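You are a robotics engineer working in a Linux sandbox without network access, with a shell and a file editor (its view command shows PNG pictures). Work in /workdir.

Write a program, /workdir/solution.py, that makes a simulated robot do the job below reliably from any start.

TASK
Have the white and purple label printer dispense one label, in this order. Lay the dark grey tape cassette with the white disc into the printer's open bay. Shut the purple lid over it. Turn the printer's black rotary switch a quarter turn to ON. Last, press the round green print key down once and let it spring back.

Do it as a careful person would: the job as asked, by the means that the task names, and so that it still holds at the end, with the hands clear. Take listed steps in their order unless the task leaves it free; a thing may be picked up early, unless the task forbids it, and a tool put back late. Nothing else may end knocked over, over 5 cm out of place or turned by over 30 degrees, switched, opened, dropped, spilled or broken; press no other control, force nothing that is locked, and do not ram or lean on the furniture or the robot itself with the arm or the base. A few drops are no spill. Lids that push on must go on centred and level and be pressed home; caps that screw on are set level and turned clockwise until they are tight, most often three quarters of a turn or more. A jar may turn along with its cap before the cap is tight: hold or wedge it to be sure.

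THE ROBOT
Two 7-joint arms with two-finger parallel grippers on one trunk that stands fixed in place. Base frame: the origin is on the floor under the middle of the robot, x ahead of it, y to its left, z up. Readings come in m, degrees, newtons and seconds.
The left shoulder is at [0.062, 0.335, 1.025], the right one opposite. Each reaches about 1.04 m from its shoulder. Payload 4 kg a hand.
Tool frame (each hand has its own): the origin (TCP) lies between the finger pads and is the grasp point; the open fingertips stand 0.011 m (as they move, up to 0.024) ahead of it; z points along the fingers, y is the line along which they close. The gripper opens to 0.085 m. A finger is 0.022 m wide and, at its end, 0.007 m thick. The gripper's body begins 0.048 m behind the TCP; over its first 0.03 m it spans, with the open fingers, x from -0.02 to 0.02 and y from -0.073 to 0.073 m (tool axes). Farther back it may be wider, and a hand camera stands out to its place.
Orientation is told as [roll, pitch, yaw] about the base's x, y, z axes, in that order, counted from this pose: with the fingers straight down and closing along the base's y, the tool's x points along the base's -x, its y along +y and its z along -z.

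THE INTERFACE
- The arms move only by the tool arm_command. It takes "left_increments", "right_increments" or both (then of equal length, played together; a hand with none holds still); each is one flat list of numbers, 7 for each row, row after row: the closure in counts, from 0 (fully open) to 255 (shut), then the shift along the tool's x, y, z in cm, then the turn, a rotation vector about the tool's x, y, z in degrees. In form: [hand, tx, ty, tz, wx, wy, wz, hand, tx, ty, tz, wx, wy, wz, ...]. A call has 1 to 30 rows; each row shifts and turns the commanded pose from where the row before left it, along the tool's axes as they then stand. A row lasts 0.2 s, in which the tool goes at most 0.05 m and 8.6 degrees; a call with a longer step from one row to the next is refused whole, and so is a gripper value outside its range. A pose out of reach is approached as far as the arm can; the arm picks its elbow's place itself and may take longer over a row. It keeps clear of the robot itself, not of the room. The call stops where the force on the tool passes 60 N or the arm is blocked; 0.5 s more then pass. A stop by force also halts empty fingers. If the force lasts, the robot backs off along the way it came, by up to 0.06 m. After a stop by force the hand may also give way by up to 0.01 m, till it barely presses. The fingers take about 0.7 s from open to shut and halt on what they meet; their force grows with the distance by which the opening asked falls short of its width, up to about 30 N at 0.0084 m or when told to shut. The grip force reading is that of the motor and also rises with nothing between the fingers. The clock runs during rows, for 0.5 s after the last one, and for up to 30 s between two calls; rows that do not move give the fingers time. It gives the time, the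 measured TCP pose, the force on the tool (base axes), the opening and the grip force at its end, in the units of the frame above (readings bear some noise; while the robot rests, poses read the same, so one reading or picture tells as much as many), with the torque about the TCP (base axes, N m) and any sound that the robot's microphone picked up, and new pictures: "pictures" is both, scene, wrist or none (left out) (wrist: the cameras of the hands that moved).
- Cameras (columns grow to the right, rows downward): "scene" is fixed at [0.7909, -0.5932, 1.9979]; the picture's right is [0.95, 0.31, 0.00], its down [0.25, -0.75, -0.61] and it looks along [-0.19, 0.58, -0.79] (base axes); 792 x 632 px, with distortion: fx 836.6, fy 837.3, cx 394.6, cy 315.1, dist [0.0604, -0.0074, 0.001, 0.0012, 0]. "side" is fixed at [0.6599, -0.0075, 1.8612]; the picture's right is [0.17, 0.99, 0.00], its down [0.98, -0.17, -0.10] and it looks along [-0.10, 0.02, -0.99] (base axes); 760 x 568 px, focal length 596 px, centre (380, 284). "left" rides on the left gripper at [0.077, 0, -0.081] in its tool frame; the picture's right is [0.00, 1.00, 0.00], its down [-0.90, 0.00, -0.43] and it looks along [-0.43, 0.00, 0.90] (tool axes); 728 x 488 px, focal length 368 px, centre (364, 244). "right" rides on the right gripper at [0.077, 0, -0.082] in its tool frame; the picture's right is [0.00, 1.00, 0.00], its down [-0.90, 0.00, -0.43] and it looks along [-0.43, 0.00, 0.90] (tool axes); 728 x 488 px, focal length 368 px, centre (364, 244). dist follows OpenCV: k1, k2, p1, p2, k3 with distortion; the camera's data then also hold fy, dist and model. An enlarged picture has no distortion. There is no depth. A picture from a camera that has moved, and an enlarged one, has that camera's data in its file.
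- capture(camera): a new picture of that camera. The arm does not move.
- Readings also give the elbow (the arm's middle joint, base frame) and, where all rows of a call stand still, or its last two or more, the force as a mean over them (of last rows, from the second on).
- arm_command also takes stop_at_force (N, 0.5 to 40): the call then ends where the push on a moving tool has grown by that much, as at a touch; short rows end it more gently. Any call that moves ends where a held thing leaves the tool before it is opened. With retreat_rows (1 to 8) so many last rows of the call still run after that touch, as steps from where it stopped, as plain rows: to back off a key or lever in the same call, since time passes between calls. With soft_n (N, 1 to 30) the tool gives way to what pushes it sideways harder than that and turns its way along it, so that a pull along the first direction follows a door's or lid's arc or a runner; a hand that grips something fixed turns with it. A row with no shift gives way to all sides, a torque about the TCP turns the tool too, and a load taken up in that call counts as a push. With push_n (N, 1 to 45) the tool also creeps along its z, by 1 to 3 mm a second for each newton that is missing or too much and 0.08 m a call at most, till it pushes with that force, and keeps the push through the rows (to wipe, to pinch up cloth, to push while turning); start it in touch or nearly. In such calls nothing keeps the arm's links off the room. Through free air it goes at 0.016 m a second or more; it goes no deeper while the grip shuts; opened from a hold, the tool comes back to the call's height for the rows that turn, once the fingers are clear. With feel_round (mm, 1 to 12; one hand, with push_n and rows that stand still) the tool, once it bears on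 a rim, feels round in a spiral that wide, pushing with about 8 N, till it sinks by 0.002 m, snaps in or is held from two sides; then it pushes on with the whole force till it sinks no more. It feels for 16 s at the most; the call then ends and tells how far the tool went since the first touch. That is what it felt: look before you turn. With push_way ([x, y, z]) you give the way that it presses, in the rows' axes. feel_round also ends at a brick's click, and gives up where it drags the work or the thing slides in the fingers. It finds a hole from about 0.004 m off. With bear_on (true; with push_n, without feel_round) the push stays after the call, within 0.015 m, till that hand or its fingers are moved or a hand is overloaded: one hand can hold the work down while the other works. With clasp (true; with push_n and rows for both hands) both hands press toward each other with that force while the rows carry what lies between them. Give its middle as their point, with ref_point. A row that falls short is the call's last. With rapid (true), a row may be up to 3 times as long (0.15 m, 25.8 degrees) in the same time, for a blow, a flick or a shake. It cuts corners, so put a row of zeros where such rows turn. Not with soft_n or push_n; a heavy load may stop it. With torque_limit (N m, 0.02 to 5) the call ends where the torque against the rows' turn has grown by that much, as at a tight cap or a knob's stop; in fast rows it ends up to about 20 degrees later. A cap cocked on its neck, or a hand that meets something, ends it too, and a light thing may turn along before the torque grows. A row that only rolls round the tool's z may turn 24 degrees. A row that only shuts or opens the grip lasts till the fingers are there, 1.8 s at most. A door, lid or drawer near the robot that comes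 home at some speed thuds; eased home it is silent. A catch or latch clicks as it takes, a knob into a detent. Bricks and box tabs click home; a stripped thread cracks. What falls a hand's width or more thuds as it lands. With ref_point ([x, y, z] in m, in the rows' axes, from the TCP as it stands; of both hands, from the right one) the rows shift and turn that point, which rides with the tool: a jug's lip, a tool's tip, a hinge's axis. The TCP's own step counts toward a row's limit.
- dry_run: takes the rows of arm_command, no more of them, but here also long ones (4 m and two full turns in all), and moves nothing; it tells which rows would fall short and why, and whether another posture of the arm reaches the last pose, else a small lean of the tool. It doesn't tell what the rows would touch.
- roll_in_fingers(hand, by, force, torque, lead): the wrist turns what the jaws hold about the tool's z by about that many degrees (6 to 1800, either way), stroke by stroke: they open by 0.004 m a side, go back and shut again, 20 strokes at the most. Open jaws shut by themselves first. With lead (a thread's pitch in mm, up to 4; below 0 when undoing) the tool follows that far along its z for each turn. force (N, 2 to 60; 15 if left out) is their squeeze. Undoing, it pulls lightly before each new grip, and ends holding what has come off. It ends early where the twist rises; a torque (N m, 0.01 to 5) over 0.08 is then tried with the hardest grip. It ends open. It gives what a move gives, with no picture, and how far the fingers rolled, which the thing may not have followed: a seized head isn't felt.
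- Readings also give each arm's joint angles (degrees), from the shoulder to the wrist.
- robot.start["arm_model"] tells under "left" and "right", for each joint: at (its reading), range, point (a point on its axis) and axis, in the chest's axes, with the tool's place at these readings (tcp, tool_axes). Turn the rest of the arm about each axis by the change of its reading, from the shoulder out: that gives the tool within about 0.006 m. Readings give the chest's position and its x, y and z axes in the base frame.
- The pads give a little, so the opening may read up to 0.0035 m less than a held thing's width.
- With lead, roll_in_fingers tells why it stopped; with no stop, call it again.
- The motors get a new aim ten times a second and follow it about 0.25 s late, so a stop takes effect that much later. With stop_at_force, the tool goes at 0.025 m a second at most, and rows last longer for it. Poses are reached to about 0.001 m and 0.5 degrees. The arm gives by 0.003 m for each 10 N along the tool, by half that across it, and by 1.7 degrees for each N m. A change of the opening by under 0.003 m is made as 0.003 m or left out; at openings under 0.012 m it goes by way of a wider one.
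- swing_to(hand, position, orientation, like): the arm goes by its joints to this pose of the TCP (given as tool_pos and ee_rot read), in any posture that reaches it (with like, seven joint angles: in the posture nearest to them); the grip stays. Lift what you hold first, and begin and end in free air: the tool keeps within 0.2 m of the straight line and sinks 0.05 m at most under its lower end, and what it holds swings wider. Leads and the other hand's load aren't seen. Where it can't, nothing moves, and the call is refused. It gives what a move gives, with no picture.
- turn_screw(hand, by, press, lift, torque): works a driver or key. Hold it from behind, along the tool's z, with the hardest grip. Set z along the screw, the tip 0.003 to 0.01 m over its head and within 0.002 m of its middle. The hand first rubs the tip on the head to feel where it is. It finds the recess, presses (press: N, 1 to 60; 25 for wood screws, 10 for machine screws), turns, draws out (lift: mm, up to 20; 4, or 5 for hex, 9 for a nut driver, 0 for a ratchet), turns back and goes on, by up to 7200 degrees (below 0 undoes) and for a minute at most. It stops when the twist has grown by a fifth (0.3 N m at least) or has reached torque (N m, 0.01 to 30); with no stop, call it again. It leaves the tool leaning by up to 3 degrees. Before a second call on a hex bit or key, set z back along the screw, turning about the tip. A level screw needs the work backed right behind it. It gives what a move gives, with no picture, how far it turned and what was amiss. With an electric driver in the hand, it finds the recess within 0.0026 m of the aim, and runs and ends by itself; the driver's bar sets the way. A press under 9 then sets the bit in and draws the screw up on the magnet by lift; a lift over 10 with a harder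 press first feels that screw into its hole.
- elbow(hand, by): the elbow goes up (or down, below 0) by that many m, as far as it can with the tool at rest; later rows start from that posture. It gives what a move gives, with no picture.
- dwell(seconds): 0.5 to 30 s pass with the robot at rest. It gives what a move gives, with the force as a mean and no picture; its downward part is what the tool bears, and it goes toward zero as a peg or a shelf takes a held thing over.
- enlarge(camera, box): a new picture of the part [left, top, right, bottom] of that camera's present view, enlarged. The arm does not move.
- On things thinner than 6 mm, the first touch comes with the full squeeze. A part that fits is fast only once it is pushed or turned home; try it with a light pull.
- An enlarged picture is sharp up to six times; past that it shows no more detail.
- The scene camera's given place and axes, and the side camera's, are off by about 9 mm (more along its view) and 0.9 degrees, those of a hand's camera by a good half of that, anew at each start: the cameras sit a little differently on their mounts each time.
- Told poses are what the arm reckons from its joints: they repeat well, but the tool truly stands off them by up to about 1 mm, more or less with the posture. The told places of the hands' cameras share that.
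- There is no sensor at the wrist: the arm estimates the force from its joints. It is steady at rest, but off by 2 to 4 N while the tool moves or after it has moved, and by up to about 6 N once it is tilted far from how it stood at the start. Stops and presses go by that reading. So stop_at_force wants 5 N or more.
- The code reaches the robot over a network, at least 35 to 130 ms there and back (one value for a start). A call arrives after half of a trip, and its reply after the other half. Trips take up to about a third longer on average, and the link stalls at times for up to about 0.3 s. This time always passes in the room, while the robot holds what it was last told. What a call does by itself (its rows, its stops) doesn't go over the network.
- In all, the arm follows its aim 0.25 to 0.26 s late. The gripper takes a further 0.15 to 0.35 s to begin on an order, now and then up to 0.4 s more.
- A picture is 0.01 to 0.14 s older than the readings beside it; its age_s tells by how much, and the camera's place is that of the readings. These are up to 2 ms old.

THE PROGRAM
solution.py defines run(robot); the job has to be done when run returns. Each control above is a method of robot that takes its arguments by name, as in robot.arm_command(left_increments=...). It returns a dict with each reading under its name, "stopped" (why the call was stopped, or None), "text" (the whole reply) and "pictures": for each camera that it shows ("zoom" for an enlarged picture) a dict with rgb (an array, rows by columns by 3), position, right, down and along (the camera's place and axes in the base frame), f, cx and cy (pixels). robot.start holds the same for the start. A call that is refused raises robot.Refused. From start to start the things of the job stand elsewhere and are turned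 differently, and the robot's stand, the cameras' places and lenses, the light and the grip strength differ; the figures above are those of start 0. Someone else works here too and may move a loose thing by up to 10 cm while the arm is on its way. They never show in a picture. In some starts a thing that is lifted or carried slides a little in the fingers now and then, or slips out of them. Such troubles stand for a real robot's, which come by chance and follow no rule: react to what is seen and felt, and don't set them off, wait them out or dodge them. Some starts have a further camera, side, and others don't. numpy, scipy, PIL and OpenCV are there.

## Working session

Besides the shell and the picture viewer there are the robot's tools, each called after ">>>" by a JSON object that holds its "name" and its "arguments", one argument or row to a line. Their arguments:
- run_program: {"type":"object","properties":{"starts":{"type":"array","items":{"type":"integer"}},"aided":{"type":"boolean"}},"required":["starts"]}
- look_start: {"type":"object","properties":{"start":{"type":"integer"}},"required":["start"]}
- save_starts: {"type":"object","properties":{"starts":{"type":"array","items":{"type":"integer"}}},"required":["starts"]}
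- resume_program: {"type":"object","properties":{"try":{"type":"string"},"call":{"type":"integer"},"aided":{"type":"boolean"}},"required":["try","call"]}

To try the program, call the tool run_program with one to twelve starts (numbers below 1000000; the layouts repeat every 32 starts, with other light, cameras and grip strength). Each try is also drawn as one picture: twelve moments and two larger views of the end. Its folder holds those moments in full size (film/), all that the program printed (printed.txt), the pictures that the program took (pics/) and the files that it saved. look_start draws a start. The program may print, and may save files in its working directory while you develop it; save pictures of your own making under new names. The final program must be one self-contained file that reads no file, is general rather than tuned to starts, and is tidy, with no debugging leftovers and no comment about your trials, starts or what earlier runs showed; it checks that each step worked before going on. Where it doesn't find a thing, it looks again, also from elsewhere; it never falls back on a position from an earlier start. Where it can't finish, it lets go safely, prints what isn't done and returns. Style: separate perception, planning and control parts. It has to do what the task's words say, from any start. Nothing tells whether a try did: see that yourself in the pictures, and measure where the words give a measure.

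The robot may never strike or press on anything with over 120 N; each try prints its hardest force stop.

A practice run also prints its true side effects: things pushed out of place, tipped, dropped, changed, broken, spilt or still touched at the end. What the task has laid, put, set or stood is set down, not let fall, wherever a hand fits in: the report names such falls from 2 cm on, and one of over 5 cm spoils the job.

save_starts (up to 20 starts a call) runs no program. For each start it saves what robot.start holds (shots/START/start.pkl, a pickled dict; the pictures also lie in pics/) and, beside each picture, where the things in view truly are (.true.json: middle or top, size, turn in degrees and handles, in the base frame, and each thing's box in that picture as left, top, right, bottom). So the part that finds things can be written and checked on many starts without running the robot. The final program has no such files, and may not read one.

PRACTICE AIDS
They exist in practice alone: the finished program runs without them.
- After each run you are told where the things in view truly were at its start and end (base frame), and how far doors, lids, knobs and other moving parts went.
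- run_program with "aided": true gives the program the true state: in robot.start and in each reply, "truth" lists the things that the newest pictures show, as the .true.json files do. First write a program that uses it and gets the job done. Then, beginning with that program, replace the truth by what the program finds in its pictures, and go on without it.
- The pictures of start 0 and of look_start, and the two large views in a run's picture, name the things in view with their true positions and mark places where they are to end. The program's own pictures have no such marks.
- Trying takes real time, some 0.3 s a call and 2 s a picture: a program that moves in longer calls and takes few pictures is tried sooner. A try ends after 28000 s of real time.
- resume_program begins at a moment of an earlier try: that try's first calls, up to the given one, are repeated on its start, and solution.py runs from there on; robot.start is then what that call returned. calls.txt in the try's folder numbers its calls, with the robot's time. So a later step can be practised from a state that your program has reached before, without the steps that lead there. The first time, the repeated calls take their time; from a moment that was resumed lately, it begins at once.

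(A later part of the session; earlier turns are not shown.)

View /workdir/v/sc0.png

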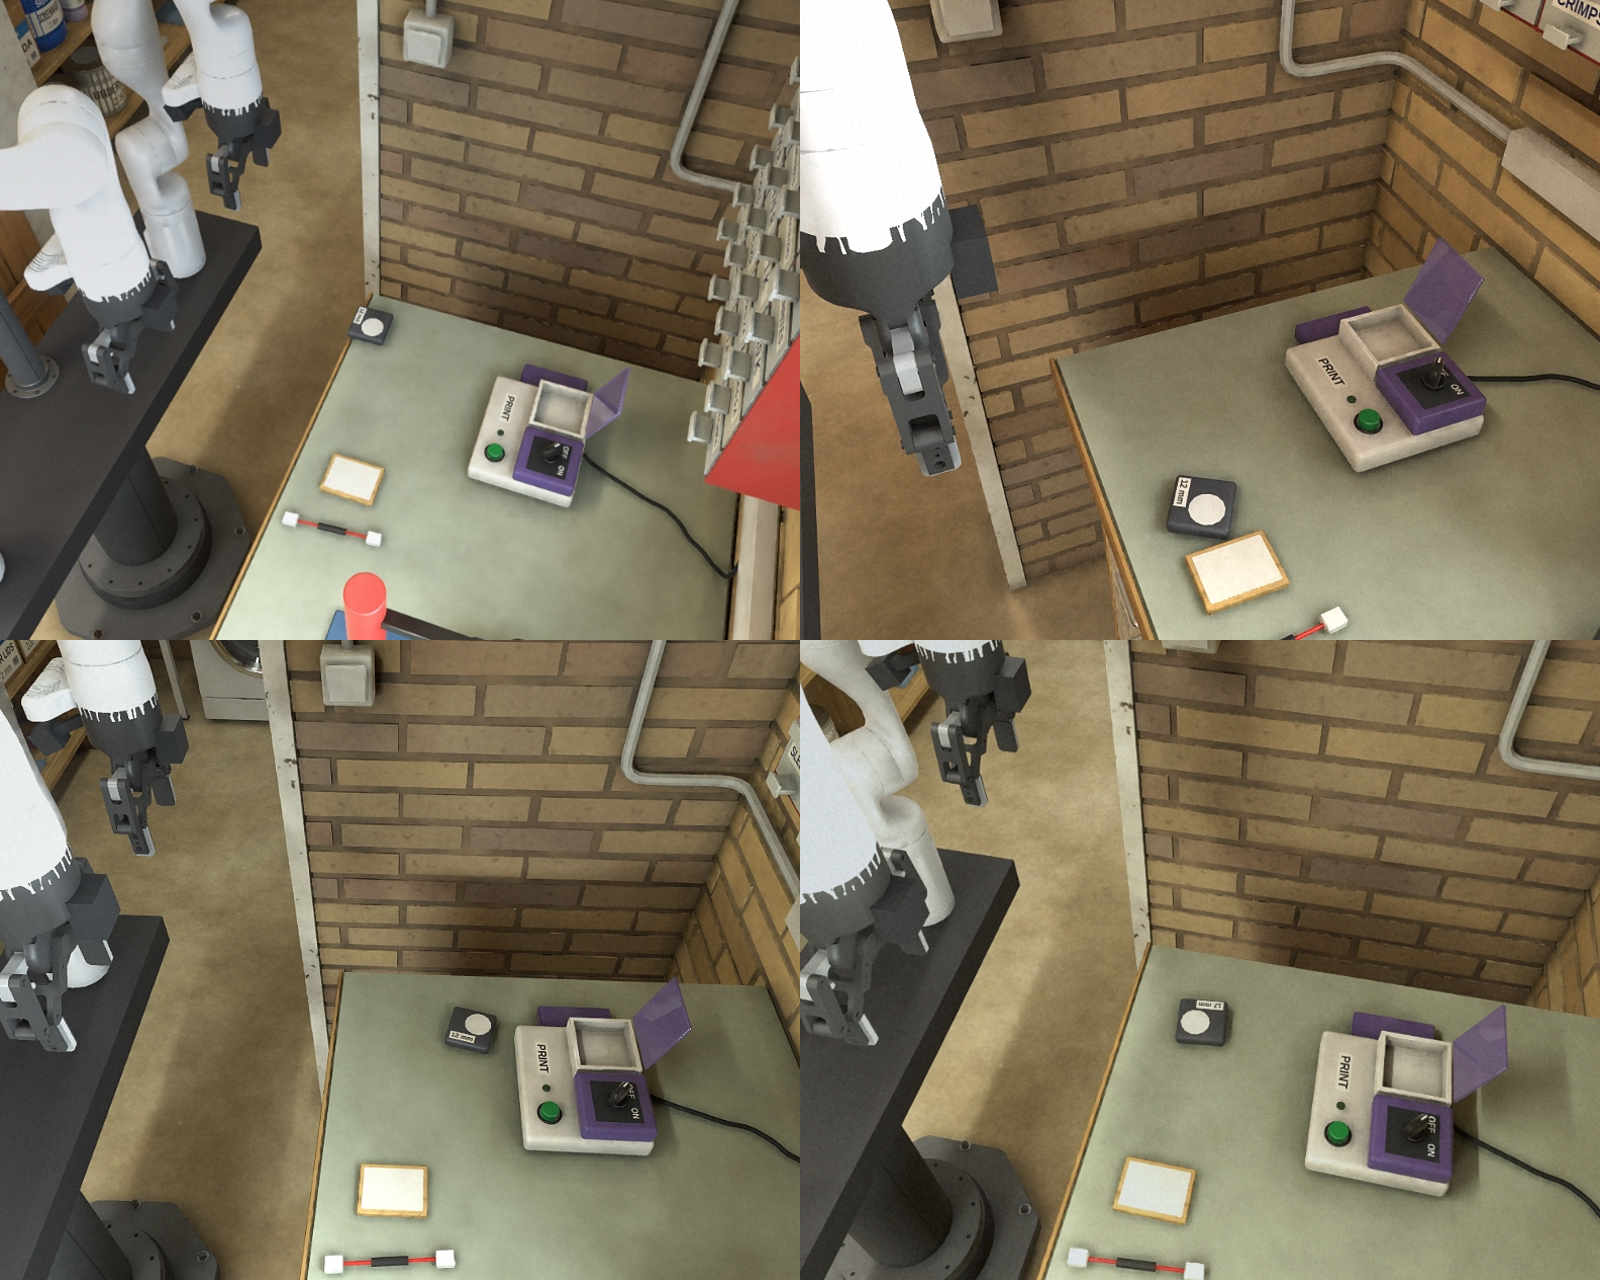

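View /workdir/v/sc4.png

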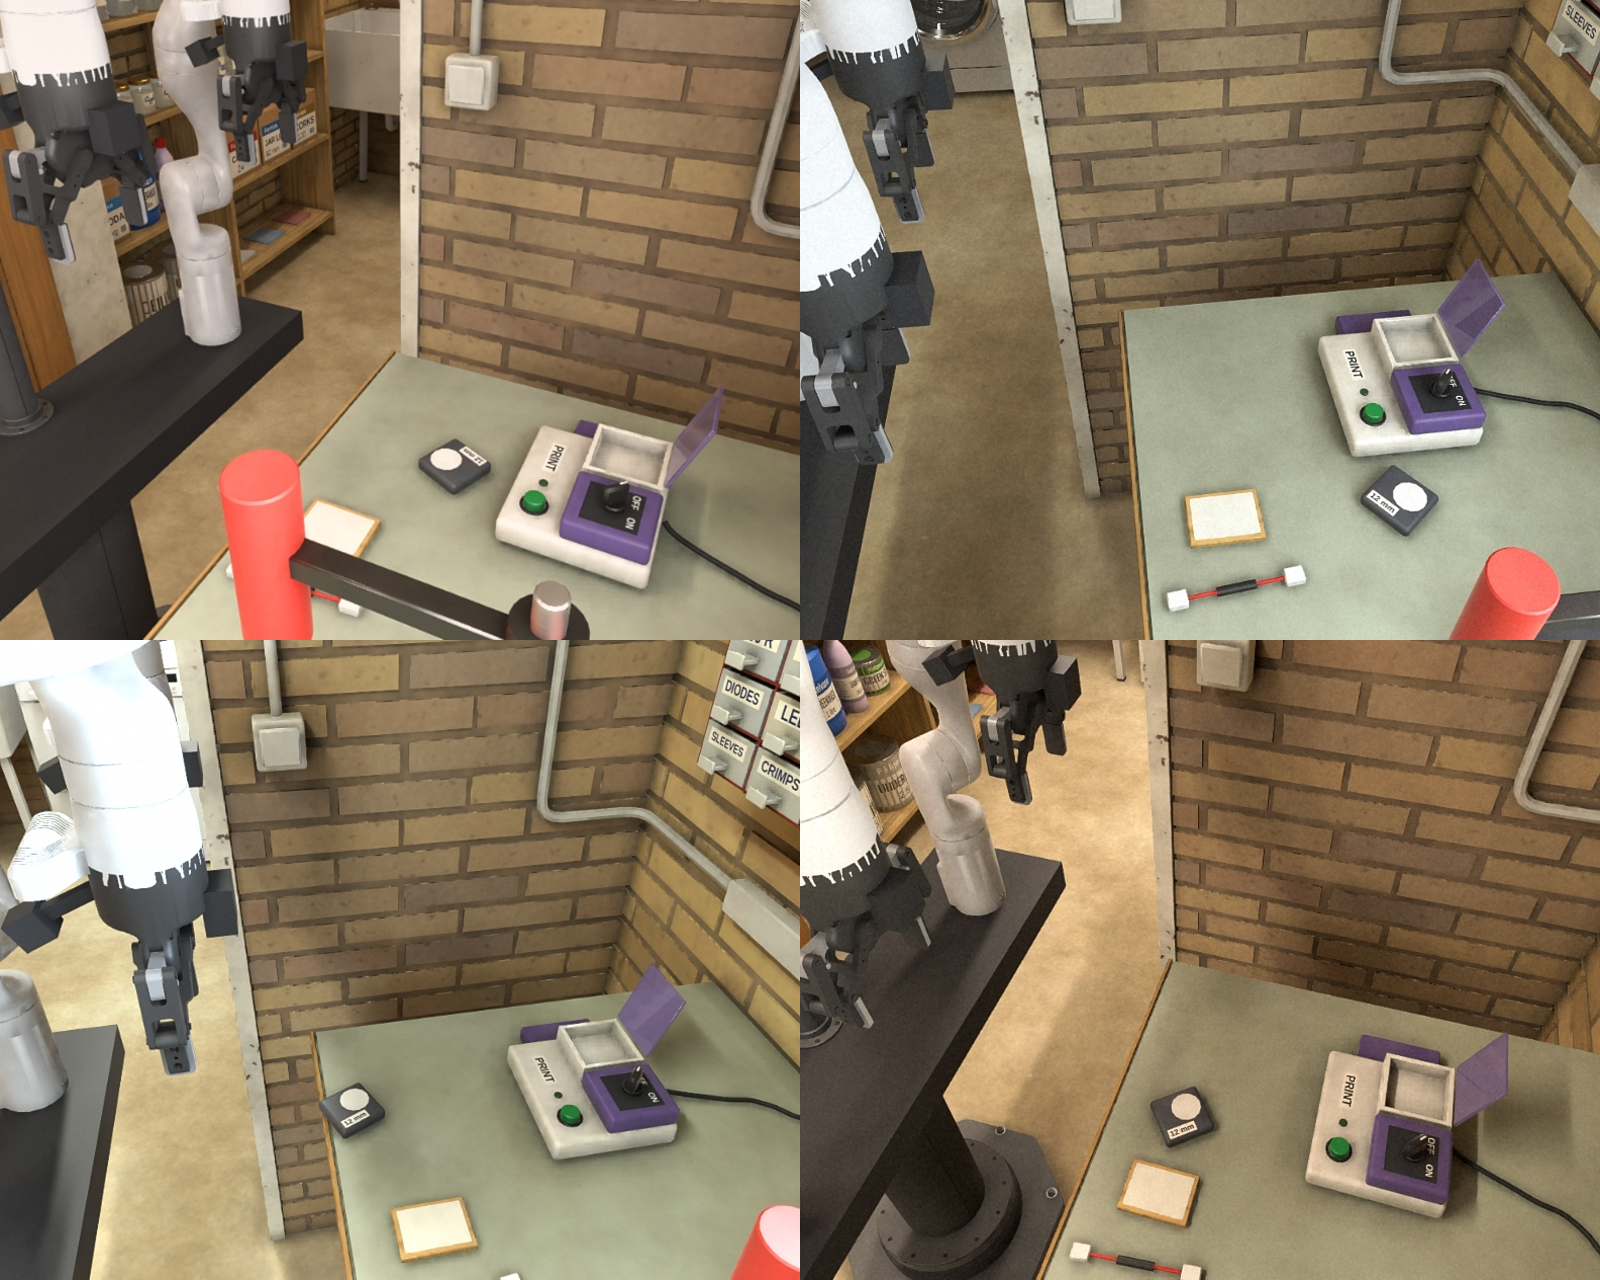

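View /workdir/v/sc16.png

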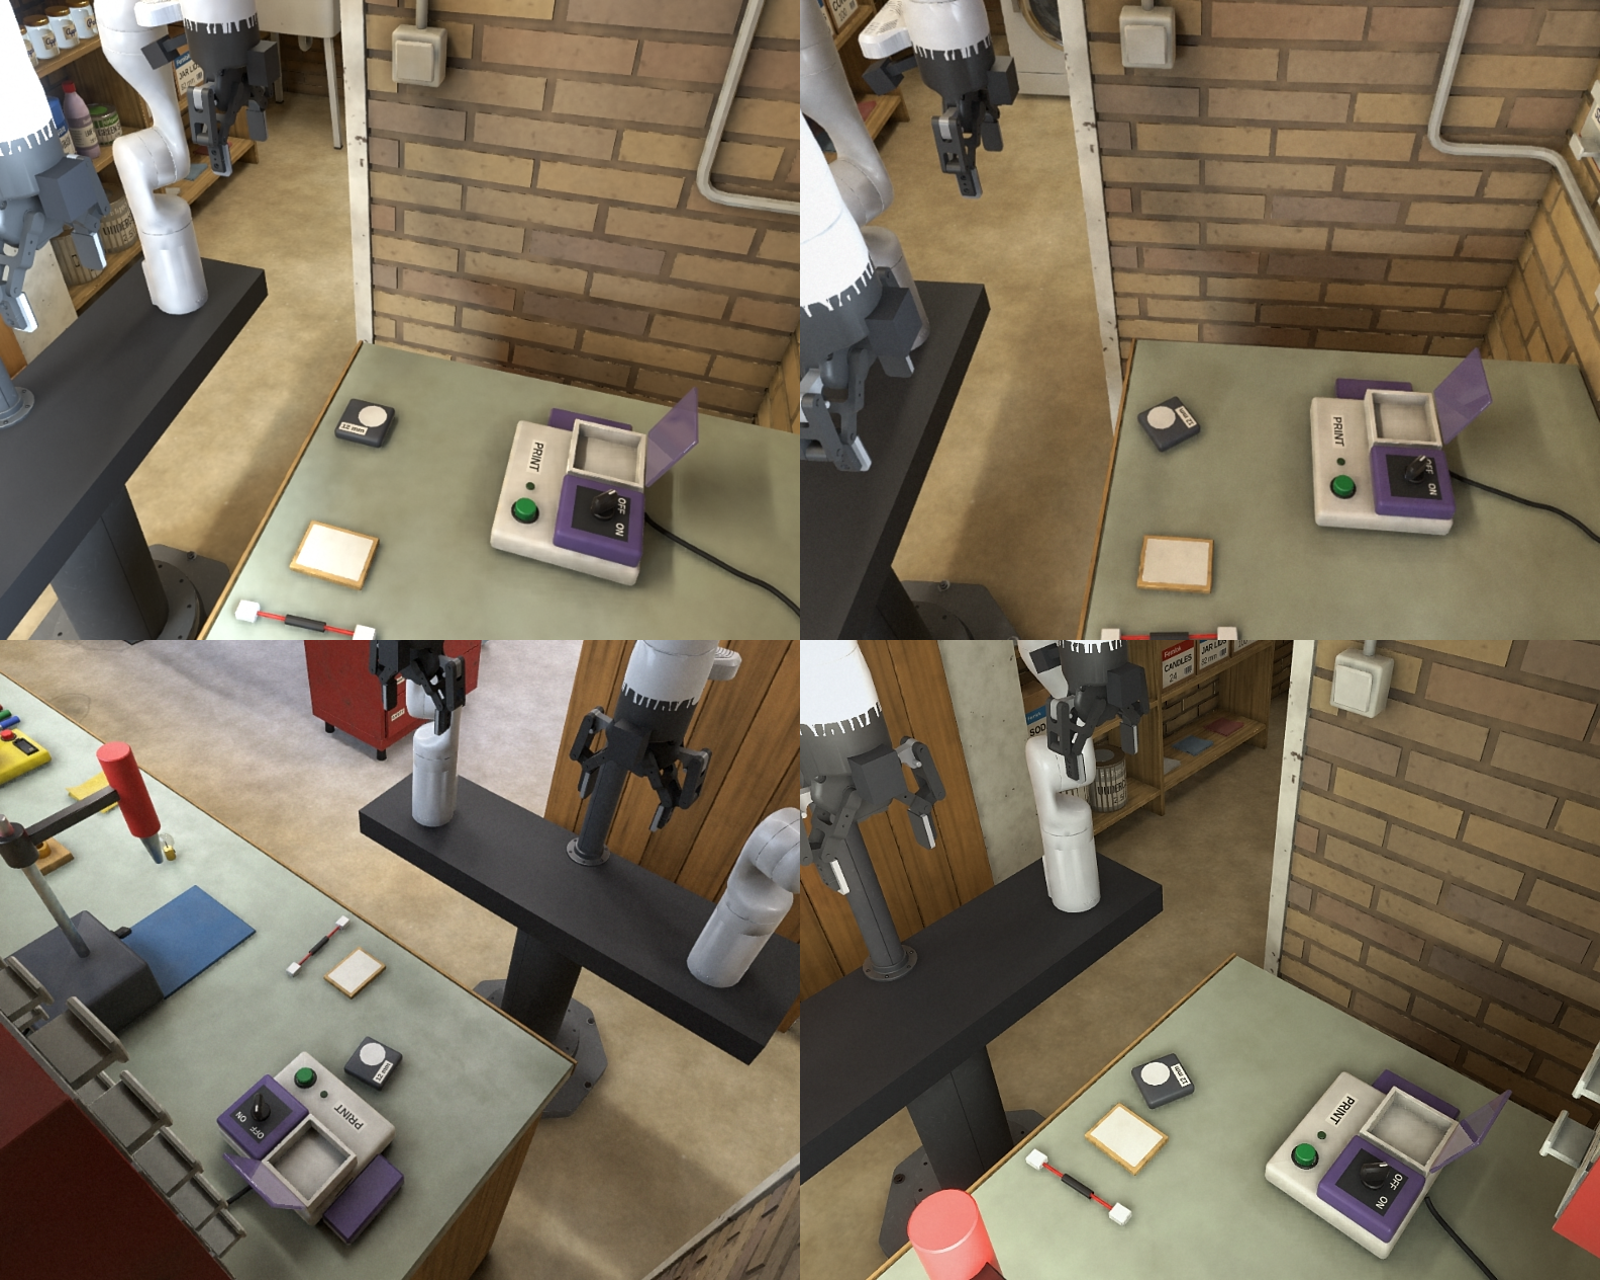

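```bash
cd /workdir; mkdir -p dev; cat > dev/lib.py <<'E'
import numpy as np, pickle, json
from scipy.spatial.transform import Rotation as Rot
R0=np.diag([-1.,1.,-1.])
def R_of(rpy): return Rot.from_euler('xyz',rpy,degrees=True).as_matrix()@R0
def rpy_of(R): return Rot.from_matrix(R@R0).as_euler('xyz',degrees=True)
def lean(az,tilt,roll=0):
    R=np.diag([1.,-1.,-1.])
    return Rot.from_euler('z',az,degrees=True).as_matrix()@Rot.from_euler('y',-tilt,degrees=True).as_matrix()@R@Rot.from_euler('z',roll,degrees=True).as_matrix()
class Hand:
    def __init__(s,robot,side):
        s.r=robot;s.side=side;s.last=robot.start;s.grip=0
    @property
    def p(s): return np.array(s.last[s.side+'_tool_pos'])
    @property
    def R(s): return R_of(s.last[s.side+'_ee_rot'])
    def say(s,tag=''):
        d=s.last;k=s.side
        print(tag,'t',d['clock'],'p',d[k+'_tool_pos'],'rot',d[k+'_ee_rot'],'F',d[k+'_contact_force'],'T',d[k+'_torque'],'w',d[k+'_gripper_width'],'gf',d[k+'_gripper_force'],'q',d[k+'_joint angles'],'el',d[k+'_elbow'],'stop',d['stopped'],[ (x,d[x]) for x in d if 'sound' in x])
    def rows(s,way,step=0.04,turn=7):
        p,R=s.p,s.R;out=[]
        for (p1,R1) in way:
            p1=np.array(p1,float)
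            rv=Rot.from_matrix(R.T@R1).as_rotvec()
            n=max(1,int(np.ceil(max(np.linalg.norm(p1-p)/step,np.degrees(np.linalg.norm(rv))/turn))))
            dp=(p1-p)/n
            for i in range(n):
                out.append([s.grip,*(R.T@dp*100),*np.degrees(rv/n)])
                R=R@Rot.from_rotvec(rv/n).as_matrix()
            p=p1
        return out
    def cmd(s,rows,**k):
        for i in range(0,len(rows),30):
            s.last=s.r.arm_command(**{s.side+'_increments':[float(x) for r in rows[i:i+30] for x in r]},**k)
            if s.last['stopped']: break
        return s.last
    def go(s,p,R=None,step=0.04,turn=7,**k):
        return s.cmd(s.rows([(p,s.R if R is None else R)],step,turn),**k)
    def hold(s,g,n=1,**k):
        s.grip=g
        return s.cmd([[g,0,0,0,0,0,0]]*n,**k)
    def flip(s):
        sg=-1 if s.side=='left' else 1
        s.cmd([[s.grip,0,0,0,0,0,sg*22.5]]*8)
def tr(d,name):
    for t in d['truth']:
        if t['name']==name: return t
E
cat > dev/e1.py <<'E'
def run(robot):
    print(type(robot.start['truth']), str(robot.start['truth'])[:300])
    bay=np.array(tr(robot.start,'label printer cassette bay')['top'])
    cas=np.array(tr(robot.start,'tape cassette')['centre'])
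    L=Hand(robot,'left'); L.flip(); L.say('flip'); print(L.last['text']); print(list(L.last))
    log=[]
    def shot(tag,zoom=()):
        L.say(tag)
        d=robot.capture(camera='left'); log.append((tag,L.last[L.side+'_tool_pos'],L.last[L.side+'_ee_rot'],d['pictures']['left']))
        for z in zoom:
            d=robot.enlarge(camera='left',box=z); log.append((tag+'z',L.last[L.side+'_tool_pos'],L.last[L.side+'_ee_rot'],d['pictures']['zoom']))
            print({k:(v.shape if k=='rgb' else v) for k,v in d['pictures']['zoom'].items()})
    L.go([0.55,0.1,1.15],lean(0,35)); shot('a')
    L.go(bay+[-0.12,-0.04,0.15],lean(0,45)); shot('b',[[182,60,546,304]])
    print(list(robot.capture(camera='scene')))
    robot.capture(camera='side')
    L.go(bay+[-0.06,-0.04,0.08],lean(0,45)); shot('c')
    L.go(bay+[-0.08,0.03,0.08],lean(-35,60)); shot('d')
    L.go(bay+[-0.09,-0.1,0.08],lean(25,65)); shot('e')
    L.go(bay+[-0.05,-0.085,0.065],lean(-15,55)); shot('f',[[244,160,484,320]])
    d=robot.capture(camera='scene')
    L.go([0.55,0.1,1.15],lean(0,35))
    for cam in ('scene','side'):
        p=robot.start['pictures'][cam]
        X=bay+[-0.01,-0.03,0.01]-p['position']
        u=p['cx']+p['f']*X@p['right']/(X@p['along']); v=p['cy']+p['f']*X@p['down']/(X@p['along'])
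        h=0.14*p['f']/(X@p['along'])
        robot.enlarge(camera=cam,box=[int(u-h),int(v-h),int(u+h),int(min(v+h,p['rgb'].shape[0]))])
    pickle.dump(log,open('log.pkl','wb'))
E
cat dev/lib.py dev/e1.py > solution.py
```

```text
(no output)
```

>>> {"name": "run_program", "arguments": {
  "starts": [1],
  "aided": true
}}

```text
start 1: the program ran to its end; ended at 22 s after 21 calls; force stops 0; side effects: none; picture: runs/002_start1/film.png
truly, at the start (base frame, m): tape cassette middle [0.565, -0.046, 0.888], turned -120.0 degrees; label printer cassette bay top [0.83, 0.06, 0.92], turned -90.0 degrees; label printer lid middle [0.887, 0.06, 0.984], turned to 110.0 degrees (shut 0.0, open 110.0); label printer switch middle [0.83, -0.025, 0.953], turned to 0.0 degrees (shut 0.0, open 90.0); label printer print key middle [0.755, -0.03, 0.921], slid to -0.0 (shut 0.0, open 0.005); ceiling light switch middle [0.48, 0.467, 1.2], turned to 7.0 degrees (shut -7.0, open 7.0); painted finger plate middle [0.57, -0.12, 0.884], turned 0.0 degrees; spliced lead middle [0.57, -0.2, 0.885], turned 5.0 degrees; hot-air stand nozzle middle [0.702, -0.38, 1.153], slid to 0.0 (shut 0.0, open 0.1)
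truly, at the end (base frame, m): tape cassette middle [0.565, -0.046, 0.888], turned -120.0 degrees; label printer cassette bay top [0.83, 0.06, 0.92], turned -90.0 degrees; label printer lid middle [0.887, 0.06, 0.984], turned to 110.0 degrees (shut 0.0, open 110.0); label printer switch middle [0.83, -0.025, 0.953], turned to 0.0 degrees (shut 0.0, open 90.0); label printer print key middle [0.755, -0.03, 0.921], slid to -0.0 (shut 0.0, open 0.005); painted finger plate middle [0.57, -0.12, 0.884], turned 0.0 degrees; label printer middle [0.8, 0.043, 0.91], turned -90.0 degrees; ceiling light switch middle [0.48, 0.467, 1.2], turned to 7.0 degrees (shut -7.0, open 7.0); spliced lead middle [0.57, -0.2, 0.885], turned 5.0 degrees; hot-air stand nozzle middle [0.702, -0.38, 1.153], slid to 0.0 (shut 0.0, open 0.1)
truly, parts that move: label printer lid turns from 0 (shut) to 110 (open) degrees: 110 at the start, 110 to 110 on the way, 110 at the end; label printer switch turns from 0 (shut) to 90 (open) degrees: 0 at the start, 0 to 0 on the way, 0 at the end; label printer print key slides from 0 (shut) to 5 (open) mm: -0 at the start, -0 to -0 on the way, -0 at the end; ceiling light switch turns from -7 (shut) to 7 (open) degrees: 7 at the start, 7 to 7 on the way, 7 at the end; hot-air stand nozzle slides from 0 (shut) to 100 (open) mm: 0 at the start, 0 to 0 on the way, 0 at the end; electric bench wire drawer slides from 0 (shut) to 351 (open) mm: 0 at the start, 0 to 0 on the way, 0 at the end; crimps drawer slides from 0 (shut) to 100 (open) mm: 0 at the start, 0 to 0 on the way, 0 at the end; sleeves drawer slides from 0 (shut) to 100 (open) mm: -0 at the start, -0 to -0 on the way, -0 at the end
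rce: 0.0
right_joint angles: [33.0, 7.8, -3.0, 71.6, 0.4, 100.6, 144.1]
right_elbow: [0.1109, -0.3039, 1.4421]
left joints allow a turn about the tool's z of: [200.0, -140.0]
chest position: [-0.0001, -0.0, 1.0249]
chest axes: [[1.0, 0.0, 0.0], [0.0, 1.0, 0.0], [0.0, 0.0, 1.0]]
['stopped', 'text', 'clock', 'left_tool_pos', 'left_ee_rot', 'left_contact_force', 'left_torque', 'left_gripper_width', 'left_gripper_force', 'left_joint angles', 'left_elbow', 'right_tool_pos', 'right_ee_rot', 'right_contact_force', 'right_torque', 'right_gripper_width', 'right_gripper_force', 'right_joint angles', 'right_elbow', "left joints allow a turn about the tool's z of", 'chest position', 'chest axes', 'truth', 'pictures']
a t 5.6 p [0.5498, 0.0982, 1.1509] rot [0.1, 35.0, 179.7] F [1.7, -2.2, -2.1] T [0.4, 0.06, 0.51] w 0.0853 gf 0.1 q [38.1, 10.2, 2.3, 86.0, 22.9, 56.3, -43.6] el [0.122, 0.2878, 1.4389] stop None []
b t 7.4 p [0.7105, 0.0209, 1.0699] rot [-0.2, 45.2, -179.8] F [1.6, -1.3, -3.6] T [0.35, -0.02, 0.38] w 0.0853 gf 0.1 q [40.2, 33.0, 7.9, 73.5, 32.5, 39.6, -54.3] el [0.239, 0.186, 1.3771] stop None []
{'position': array([0.707, 0.021, 1.182]), 'right': array([ 0.0053, -1.    , -0.0012]), 'down': array([-0.9411, -0.0046, -0.3382]), 'along': array([ 0.3381,  0.003 , -0.9411]), 'f': 736.9, 'cx': 364.0, 'cy': 368.0, 'age_s': 0.079, 'rgb': (488, 728, 3)}
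['stopped', 'text', 'taken', 'truth', 'pictures']
c t 9.0 p [0.771, 0.0203, 1.0016] rot [-0.2, 45.2, 179.8] F [1.9, -1.7, -1.8] T [0.23, 0.06, 0.47] w 0.0853 gf 0.1 q [36.1, 43.0, 7.9, 68.1, 31.8, 33.5, -53.3] el [0.2959, 0.165, 1.332] stop None []
d t 10.9 p [0.7483, 0.088, 0.999] rot [-0.1, 59.9, 144.8] F [2.7, -4.2, -0.2] T [0.42, 0.14, 0.72] w 0.0853 gf 0.0 q [-3.2, 37.9, -21.3, 96.2, 56.3, -13.3, -33.4] el [0.3159, 0.3501, 1.3579] stop None []
e t 17.4 p [0.7406, -0.0374, 1.0] rot [0.2, 64.8, -154.8] F [0.2, -1.3, -1.6] T [0.39, -0.02, 0.71] w 0.0853 gf 0.0 q [37.4, 61.1, -30.2, 53.7, -85.7, -80.2, 73.6] el [0.3551, 0.112, 1.231] stop None []
f t 19.4 p [0.7795, -0.0254, 0.9861] rot [-0.1, 54.9, 164.9] F [1.3, -2.8, -2.0] T [0.36, -0.18, 0.59] w 0.0853 gf 0.0 q [10.4, 50.6, -41.1, 77.3, -81.2, -36.3, 94.2] el [0.3778, 0.278, 1.295] stop None []
{'position': array([ 0.7585, -0.0194,  1.0957]), 'right': array([-2.582e-01, -9.661e-01, -2.000e-04]), 'down': array([-0.8414,  0.225 , -0.4914]), 'along': array([ 0.4748, -0.1267, -0.8709]), 'f': 1117.7, 'cx': 364.0, 'cy': 256.1, 'age_s': 0.094, 'rgb': (488, 728, 3)}
```

```bash
cd /workdir; ls runs/002_start1 runs/002_start1/pics; cat runs/002_start1/calls.txt | cut -c1-200; head -c 3500 runs/002_start1/printed.txt
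```

```text
runs/002_start1:
calls.txt
film
film.png
log.pkl
pics
printed.txt
solution.py

runs/002_start1/pics:
000_left.json
000_left.png
000_right.json
000_right.png
000_scene.json
000_scene.png
000_side.json
000_side.png
004_left.json
004_left.png
006_left.json
006_left.png
007_zoom.json
007_zoom.png
008_scene.json
008_scene.png
009_side.json
009_side.png
011_left.json
011_left.png
013_left.json
013_left.png
016_left.json
016_left.png
018_left.json
018_left.png
019_zoom.json
019_zoom.png
020_scene.json
020_scene.png
022_zoom.json
022_zoom.png
023_zoom.json
023_zoom.png
1 3.8 s arm_command
2 5.6 s arm_command
3 5.7 s capture
4 7.4 s arm_command
5 7.5 s capture
6 7.6 s enlarge
7 7.7 s capture
8 7.8 s capture
9 9.0 s arm_command
10 9.1 s capture
11 10.9 s arm_command
12 11.0 s capture
13 17.4 s arm_command
14 17.5 s capture
15 19.4 s arm_command
16 19.5 s capture
17 19.6 s enlarge
18 19.7 s capture
19 21.9 s arm_command
20 22.0 s enlarge
21 22.1 s enlarge
<class 'list'> [{'name': 'tape cassette', 'centre': [0.565, -0.046, 0.888], 'size': [0.062, 0.062, 0.016], 'yaw': -120.0, 'tilt': 0, 'foot_top_z': [0.88, 0.896]}, {'name': 'label printer cassette bay', 'top': [0.83, 0.06, 0.92], 'size': [0.068, 0.068], 'yaw': -90.0}, {'name': 'label printer lid', 'centre': [0.887,
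flip t 3.8 p [0.3411, 0.1594, 1.1899] rot [0.0, -0.2, -179.8] F [-0.5, 1.1, 0.8] T [0.08, -0.08, 0.1] w 0.0853 gf 0.0 q [29.8, 2.8, -1.2, 77.2, -0.1, 100.1, -31.2] el [0.08, 0.3249, 1.4451] stop None []
clock: 3.8
left_tool_pos: [0.3411, 0.1594, 1.1899]
left_ee_rot: [0.0, -0.2, -179.8]
left_contact_force: [-0.5, 1.1, 0.8]
left_torque: [0.08, -0.08, 0.1]
left_gripper_width: 0.0853
left_gripper_force: 0.0
left_joint angles: [29.8, 2.8, -1.2, 77.2, -0.1, 100.1, -31.2]
left_elbow: [0.08, 0.3249, 1.4451]
right_tool_pos: [0.3569, -0.1173, 1.1901]
right_ee_rot: [0.0, 0.0, 0.0]
right_contact_force: [-0.2, -0.1, -0.1]
right_torque: [0.01, -0.08, 0.02]
right_gripper_width: 0.0853
right_gripper_force: 0.0
right_joint angles: [33.0, 7.8, -3.0, 71.6, 0.4, 100.6, 144.1]
right_elbow: [0.1109, -0.3039, 1.4421]
left joints allow a turn about the tool's z of: [200.0, -140.0]
chest position: [-0.0001, -0.0, 1.0249]
chest axes: [[1.0, 0.0, 0.0], [0.0, 1.0, 0.0], [0.0, 0.0, 1.0]]
['stopped', 'text', 'clock', 'left_tool_pos', 'left_ee_rot', 'left_contact_force', 'left_torque', 'left_gripper_width', 'left_gripper_force', 'left_joint angles', 'left_elbow', 'right_tool_pos', 'right_ee_rot', 'right_contact_force', 'right_torque', 'right_gripper_width', 'right_gripper_force', 'right_joint angles', 'right_elbow', "left joints allow a turn about the tool's z of", 'chest position', 'chest axes', 'truth', 'pictures']
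a t 5.6 p [0.5498, 0.0982, 1.1509] rot [0.1, 35.0, 179.7] F [1.7, -2.2, -2.1] T [0.4, 0.06, 0.51] w 0.0853 gf 0.1 q [38.1, 10.2, 2.3, 86.0, 22.9, 56.3, -43.6] el [0.122, 0.2878, 1.4389] stop None []
b t 7.4 p [0.7105, 0.0209, 1.0699] rot [-0.2, 45.2, -179.8] F [1.6, -1.3, -3.6] T [0.35, -0.02, 0.38] w 0.0853 gf 0.1 q [40.2, 33.0, 7.9, 73.5, 32.5, 39.6, -54.3] el [0.239, 0.186, 1.3771] stop None []
{'position': array([0.707, 0.021, 1.182]), 'right': array([ 0.0053, -1.    , -0.0012]), 'down': array([-0.9411, -0.0046, -0.3382]), 'along': array([ 0.3381,  0.003 , -0.9411]), 'f': 736.9, 'cx': 364.0, 'cy': 368.0, 'age_s': 0.079, 'rgb': (488, 728, 3)}
['stopped', 'text', 'taken', 'truth', 'pictures']
c t 9.0 p [0.771, 0.0203, 1.0016] rot [-0.2, 45.2, 179.8] F [1.9, -1.7, -1.8] T [0.23, 0.06, 0.47] w 0.0853 gf 0.1 q [36.1, 43.0, 7.9, 68.1, 31.8, 33.5, -53.3] el [0.2959, 0.165, 1.332] stop None []
d t 10.9 p [0.7483, 0.088, 0.999] rot [-0.1, 59.9, 144.8] F [2.7, -4.2, -0.2] T [0.42, 0.14, 0.72] w 0.0853 gf 0.0 q [-3.2, 37.9, -21.3, 96.2, 56.3, -13.3, -33.4] el [0.3159, 0.3501, 1.3579] stop None []
e t 17.4 p [0.7406, -0.0374, 1.0] rot [0.2, 64.8, -154.8] F [0.2, -1.3, -1.6] T [0.39, -0.02, 0.71] w 0.0853 gf 0.0 q [37.4, 61.1, -30.2, 53.7, -85.7, -80.2, 73.6] el [0.3551, 0.112, 1.231] stop None []
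f t 19.4 p [0.7795, -0.0254, 0.9861] rot [-0.1, 54.9, 164.9] F [1.3, -2.8, -2.0] T [0.36, -0.18, 0.59] w 0.0853 gf 0.0 q [10.4, 50.6, -41.1, 77.3, -81.2, -36.3, 94.2] el [0.3778, 0.278, 1.295] stop None []
{'position': array([ 0.7585, -0.0194,  1.0957]), 'right': array([-2.582e-01, -9.661e-01, -2.000e-04]), 'down': array([-0.8414,  0.225 , -0.4914]), 'along': array([ 0.4748, -0.1267, -0.8709]), 'f': 1117.7, 'cx': 364.0, 'cy': 256.1, 'age_s': 0.094, 'rgb': (488
```

View /workdir/runs/002_start1/film.png

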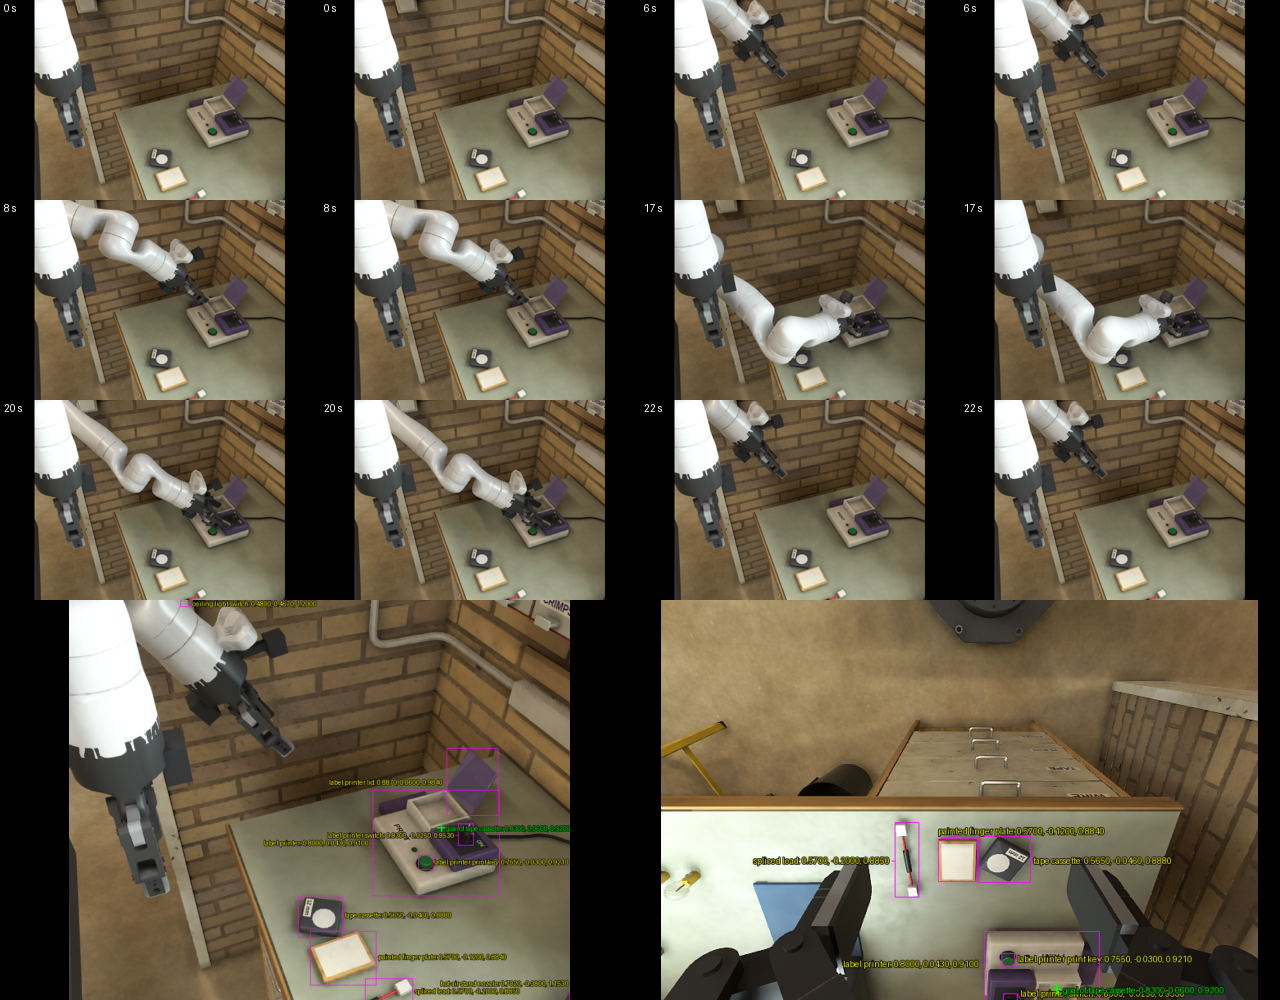

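View /workdir/runs/002_start1/pics/006_left.png

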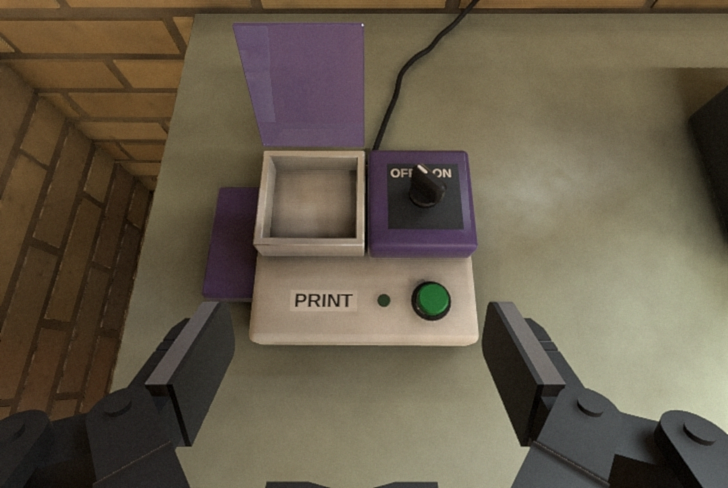

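View /workdir/runs/002_start1/pics/011_left.png

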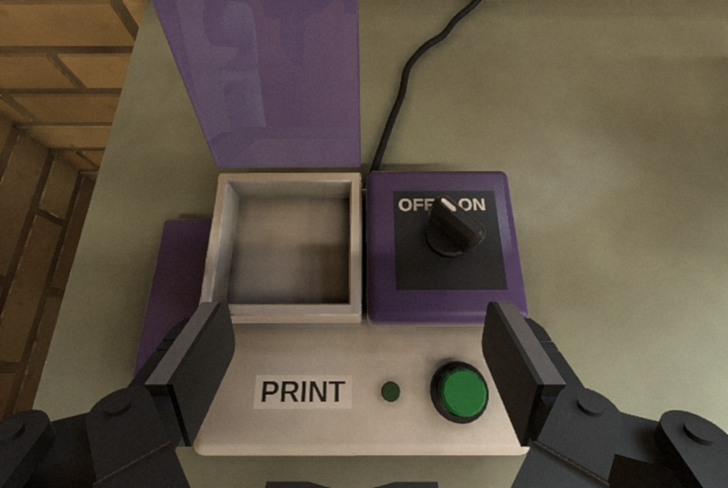

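View /workdir/runs/002_start1/pics/013_left.png

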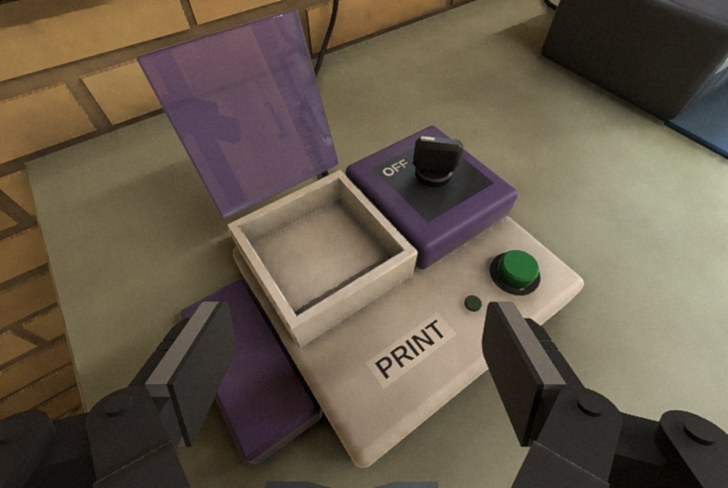

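View /workdir/runs/002_start1/pics/016_left.png

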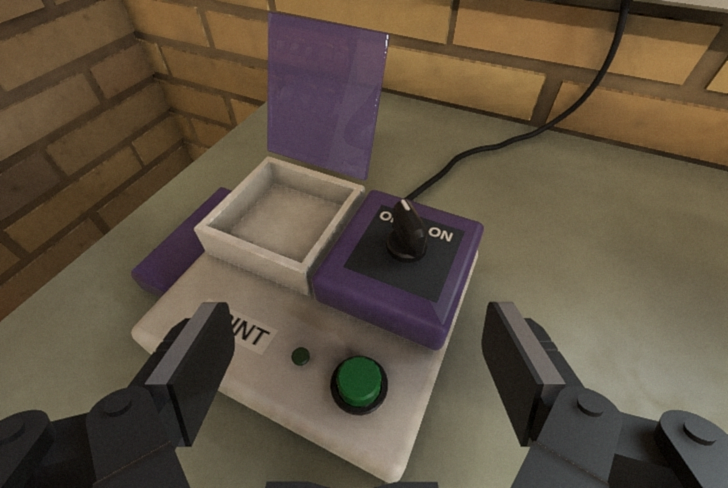

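View /workdir/runs/002_start1/pics/019_zoom.png

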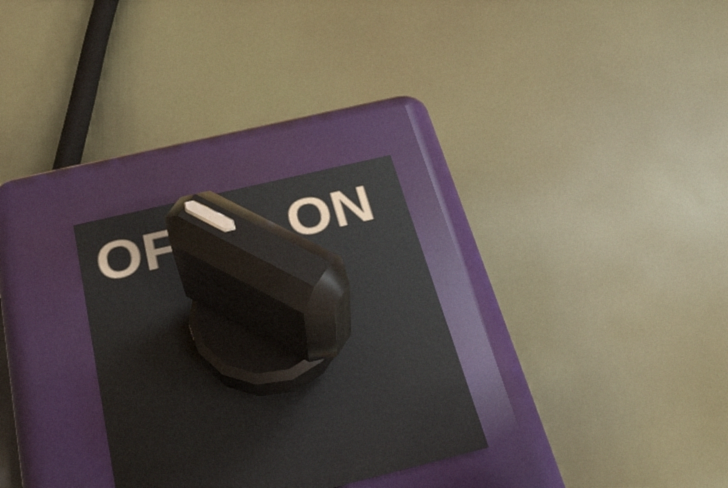

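View /workdir/runs/002_start1/pics/022_zoom.png

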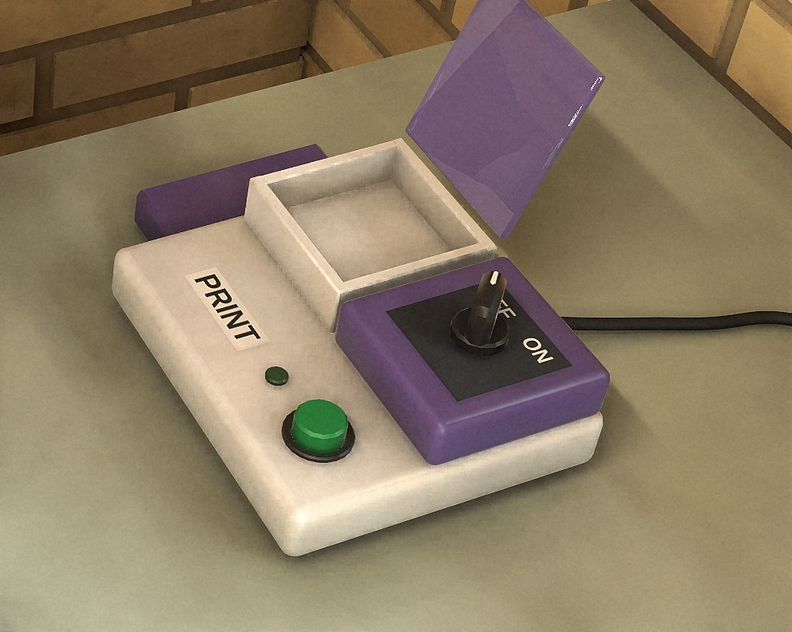

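View /workdir/runs/002_start1/pics/023_zoom.png

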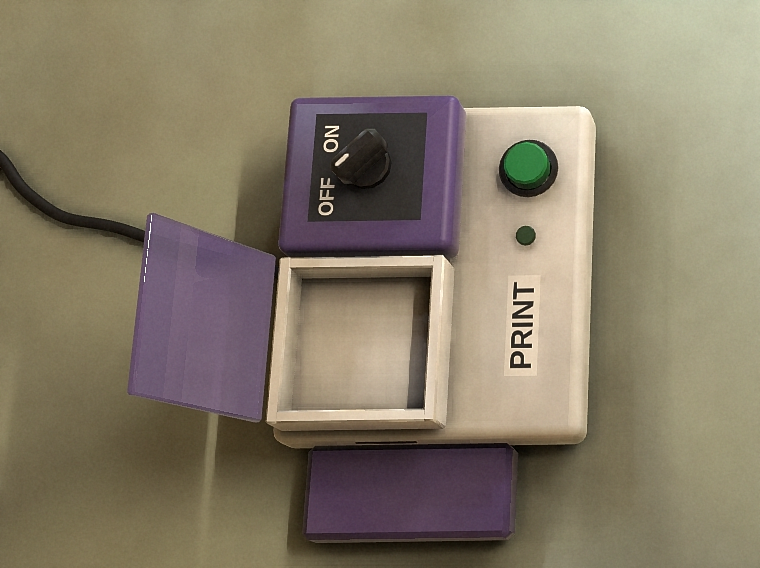

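```bash
cd /workdir; cat > dev/ba0.py <<'E'
import pickle,numpy as np,cv2
from scipy.spatial.transform import Rotation as Rot
from scipy.optimize import least_squares
log=pickle.load(open('runs/002_start1/log.pkl','rb'))
P={t:p for t,_,_,p in log}
O=np.array([0.83,0.06,0.94])
def cam(p,m):
    R=np.stack([p['right'],p['down'],p['along']],1)
    return p['position']+R@m[:3], R@Rot.from_rotvec(m[3:]).as_matrix()
def proj(p,m,X):
    c,R=cam(p,m); Y=(np.atleast_2d(X)-c)@R
    return Y[:,:2]/Y[:,2:]*p['f']+[p['cx'],p['cy']]
obs={ 'key':{'b':(433,299),'c':(465,393),'d':(519,266),'e':(358,378)},
 'lamp':{'b':(384,300),'c':(391,391),'d':(473,302),'e':(301,355)},
 'rimFL':{'b':(263,151),'c':(218,173),'d':(228,224),'e':(269,157)},
 'rimFR':{'b':(365,151),'c':(361,172),'d':(342,171),'e':(365,186)},
 'rimNR':{'b':(364,245),'c':(360,316),'d':(417,252),'e':(307,273)},
 'rimNL':{'b':(253,245),'d':(292,328),'e':(195,226)},
 'plFR':{'b':(457,164),'c':(493,191),'e':(462,231),'fz':(391,156)},
 'plNR':{'b':(463,229),'c':(507,290),'d':(494,184),'e':(437,301),'fz':(487,446)},
 'plNL':{'b':(388,229),'c':(396,290),'d':(427,222),'e':(343,266)},
 'plFL':{'b':(387,164),'c':(393,191),'e':(380,204),'fz':(74,225)},
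 'lidL':{'b':(233,24),'d':(138,57),'e':(268,13)},
 'lidR':{'b':(364,23),'d':(298,11),'e':(390,33)},
 'lidBL':{'b':(262,147),'c':(217,166),'d':(224,218),'e':(268,151)},
 'lidBR':{'b':(365,147),'c':(360,167),'d':(337,169),'e':(368,180)},
 'mark':{'b':(422,169),'c':(448,205),'e':(406,205),'fz':(210,216)},
}
names=list(obs)
def res(x):
    m=x[:6];X=x[6:].reshape(-1,3);r=[]
    for n,Xi in zip(names,X):
        for v,uv in obs[n].items(): r+=list(proj(P[v],m,Xi+O)[0]-uv)
    r+=list(m[:3]/0.005)+list(m[3:]/0.01)
    r+=list((X[0]-[-0.075,-0.09,-0.013])/0.0005)
    r+=list((X[2:6].mean(0))/0.0005)
    return np.array(r)
s=least_squares(res,np.zeros(6+3*len(names)),x_scale=0.01)
print(s.x[:3]*1000,np.degrees(s.x[3:6]),np.sqrt(np.mean(s.fun**2)))
for n,X in zip(names,s.x[6:].reshape(-1,3)): print(n,(X*1000).round(1))
np.save('dev/m1.npy',s.x[:6])
E
python3 dev/ba0.py; python3 -c "
from PIL import Image
W=Image.new('RGB',(1500,1000))
for i,(n,b) in enumerate([('006',(230,130,490,330)),('011',(190,150,540,430)),('013',(210,110,560,390)),('016',(180,140,530,420))]):
    im=Image.open(f'runs/002_start1/pics/{n}_left.png').crop(b).resize((750,500),Image.BICUBIC) if 0 else Image.open(f'runs/002_start1/pics/{n}_left.png').crop(b)
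    im=im.resize((int(500*im.size[0]/im.size[1]),500),Image.BICUBIC)
    W.paste(im,((i%2)*750,(i//2)*500))
W.save('v/a.png')"
```

```text
[  1.89073877   0.74608917 -11.83075501] [-0.00937007  0.04818843 -0.18826842] 1.0824523374285984
key [-74.9 -90.5 -13. ]
lamp [-74.3 -55.3 -22.1]
rimFL [41.3 41.1  0.3]
rimFR [ 41.2 -39.6   0.9]
rimNR [-38.3 -39.7  -0.5]
rimNL [-38.1  41.    0.8]
plFR [  27.6 -112.6    4.7]
plNR [ -26.2 -113.1    2.2]
plNL [-25.9 -57.3   1.6]
plFL [ 27.7 -57.5   4.5]
lidL [73.1 41.7 87.4]
lidR [ 74.3 -38.6  87.4]
lidBL [43.9 41.6  3.4]
lidBR [ 46.3 -39.   -0.3]
mark [  6.3 -79.9  31.9]
```

```bash
cd /workdir; cat > dev/e2.py <<'E'
def run(robot):
    L=Hand(robot,'left'); L.flip()
    for tilt in (0,45):
      L.go([0.60,0.12,0.98],lean(0,tilt))
      for g in (0,70,215,255):
        L.go([0.60,0.12,0.915],lean(0,tilt))
        L.hold(g,3); L.say(f'tilt {tilt} g {g} free')
        L.go([0.60,0.12,0.88],step=0.002,stop_at_force=6); L.say('  touch')
        L.hold(g,3); L.say('  rest')
        if g in (70,255):
            for k in range(3):
                L.cmd([[g,*(L.R.T@[0,0,-0.1]),0,0,0]]+[[g,0,0,0,0,0,0]]*3); L.say('  deeper')
            robot.capture(camera='left')
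        L.go([0.60,0.12,0.915],lean(0,tilt))
    for g in range(0,256,32):
        L.hold(g,1); print(g,L.last['left_gripper_width'],L.last['left_gripper_force'])
    p=robot.start['pictures']['scene']
    X=L.p+[-0.05,0,0.06]-p['position']
    u=p['cx']+p['f']*X@p['right']/(X@p['along']); v=p['cy']+p['f']*X@p['down']/(X@p['along'])
    h=0.14*p['f']/(X@p['along'])
    robot.enlarge(camera='scene',box=[int(u-h),int(v-h),int(u+h),int(min(v+h,p['rgb'].shape[0]))])
    print(robot.dry_run(left_increments=[0,0,0,40,0,0,0])['text'])
E
cat dev/lib.py dev/e2.py > solution.py
```

```text
(no output)
```

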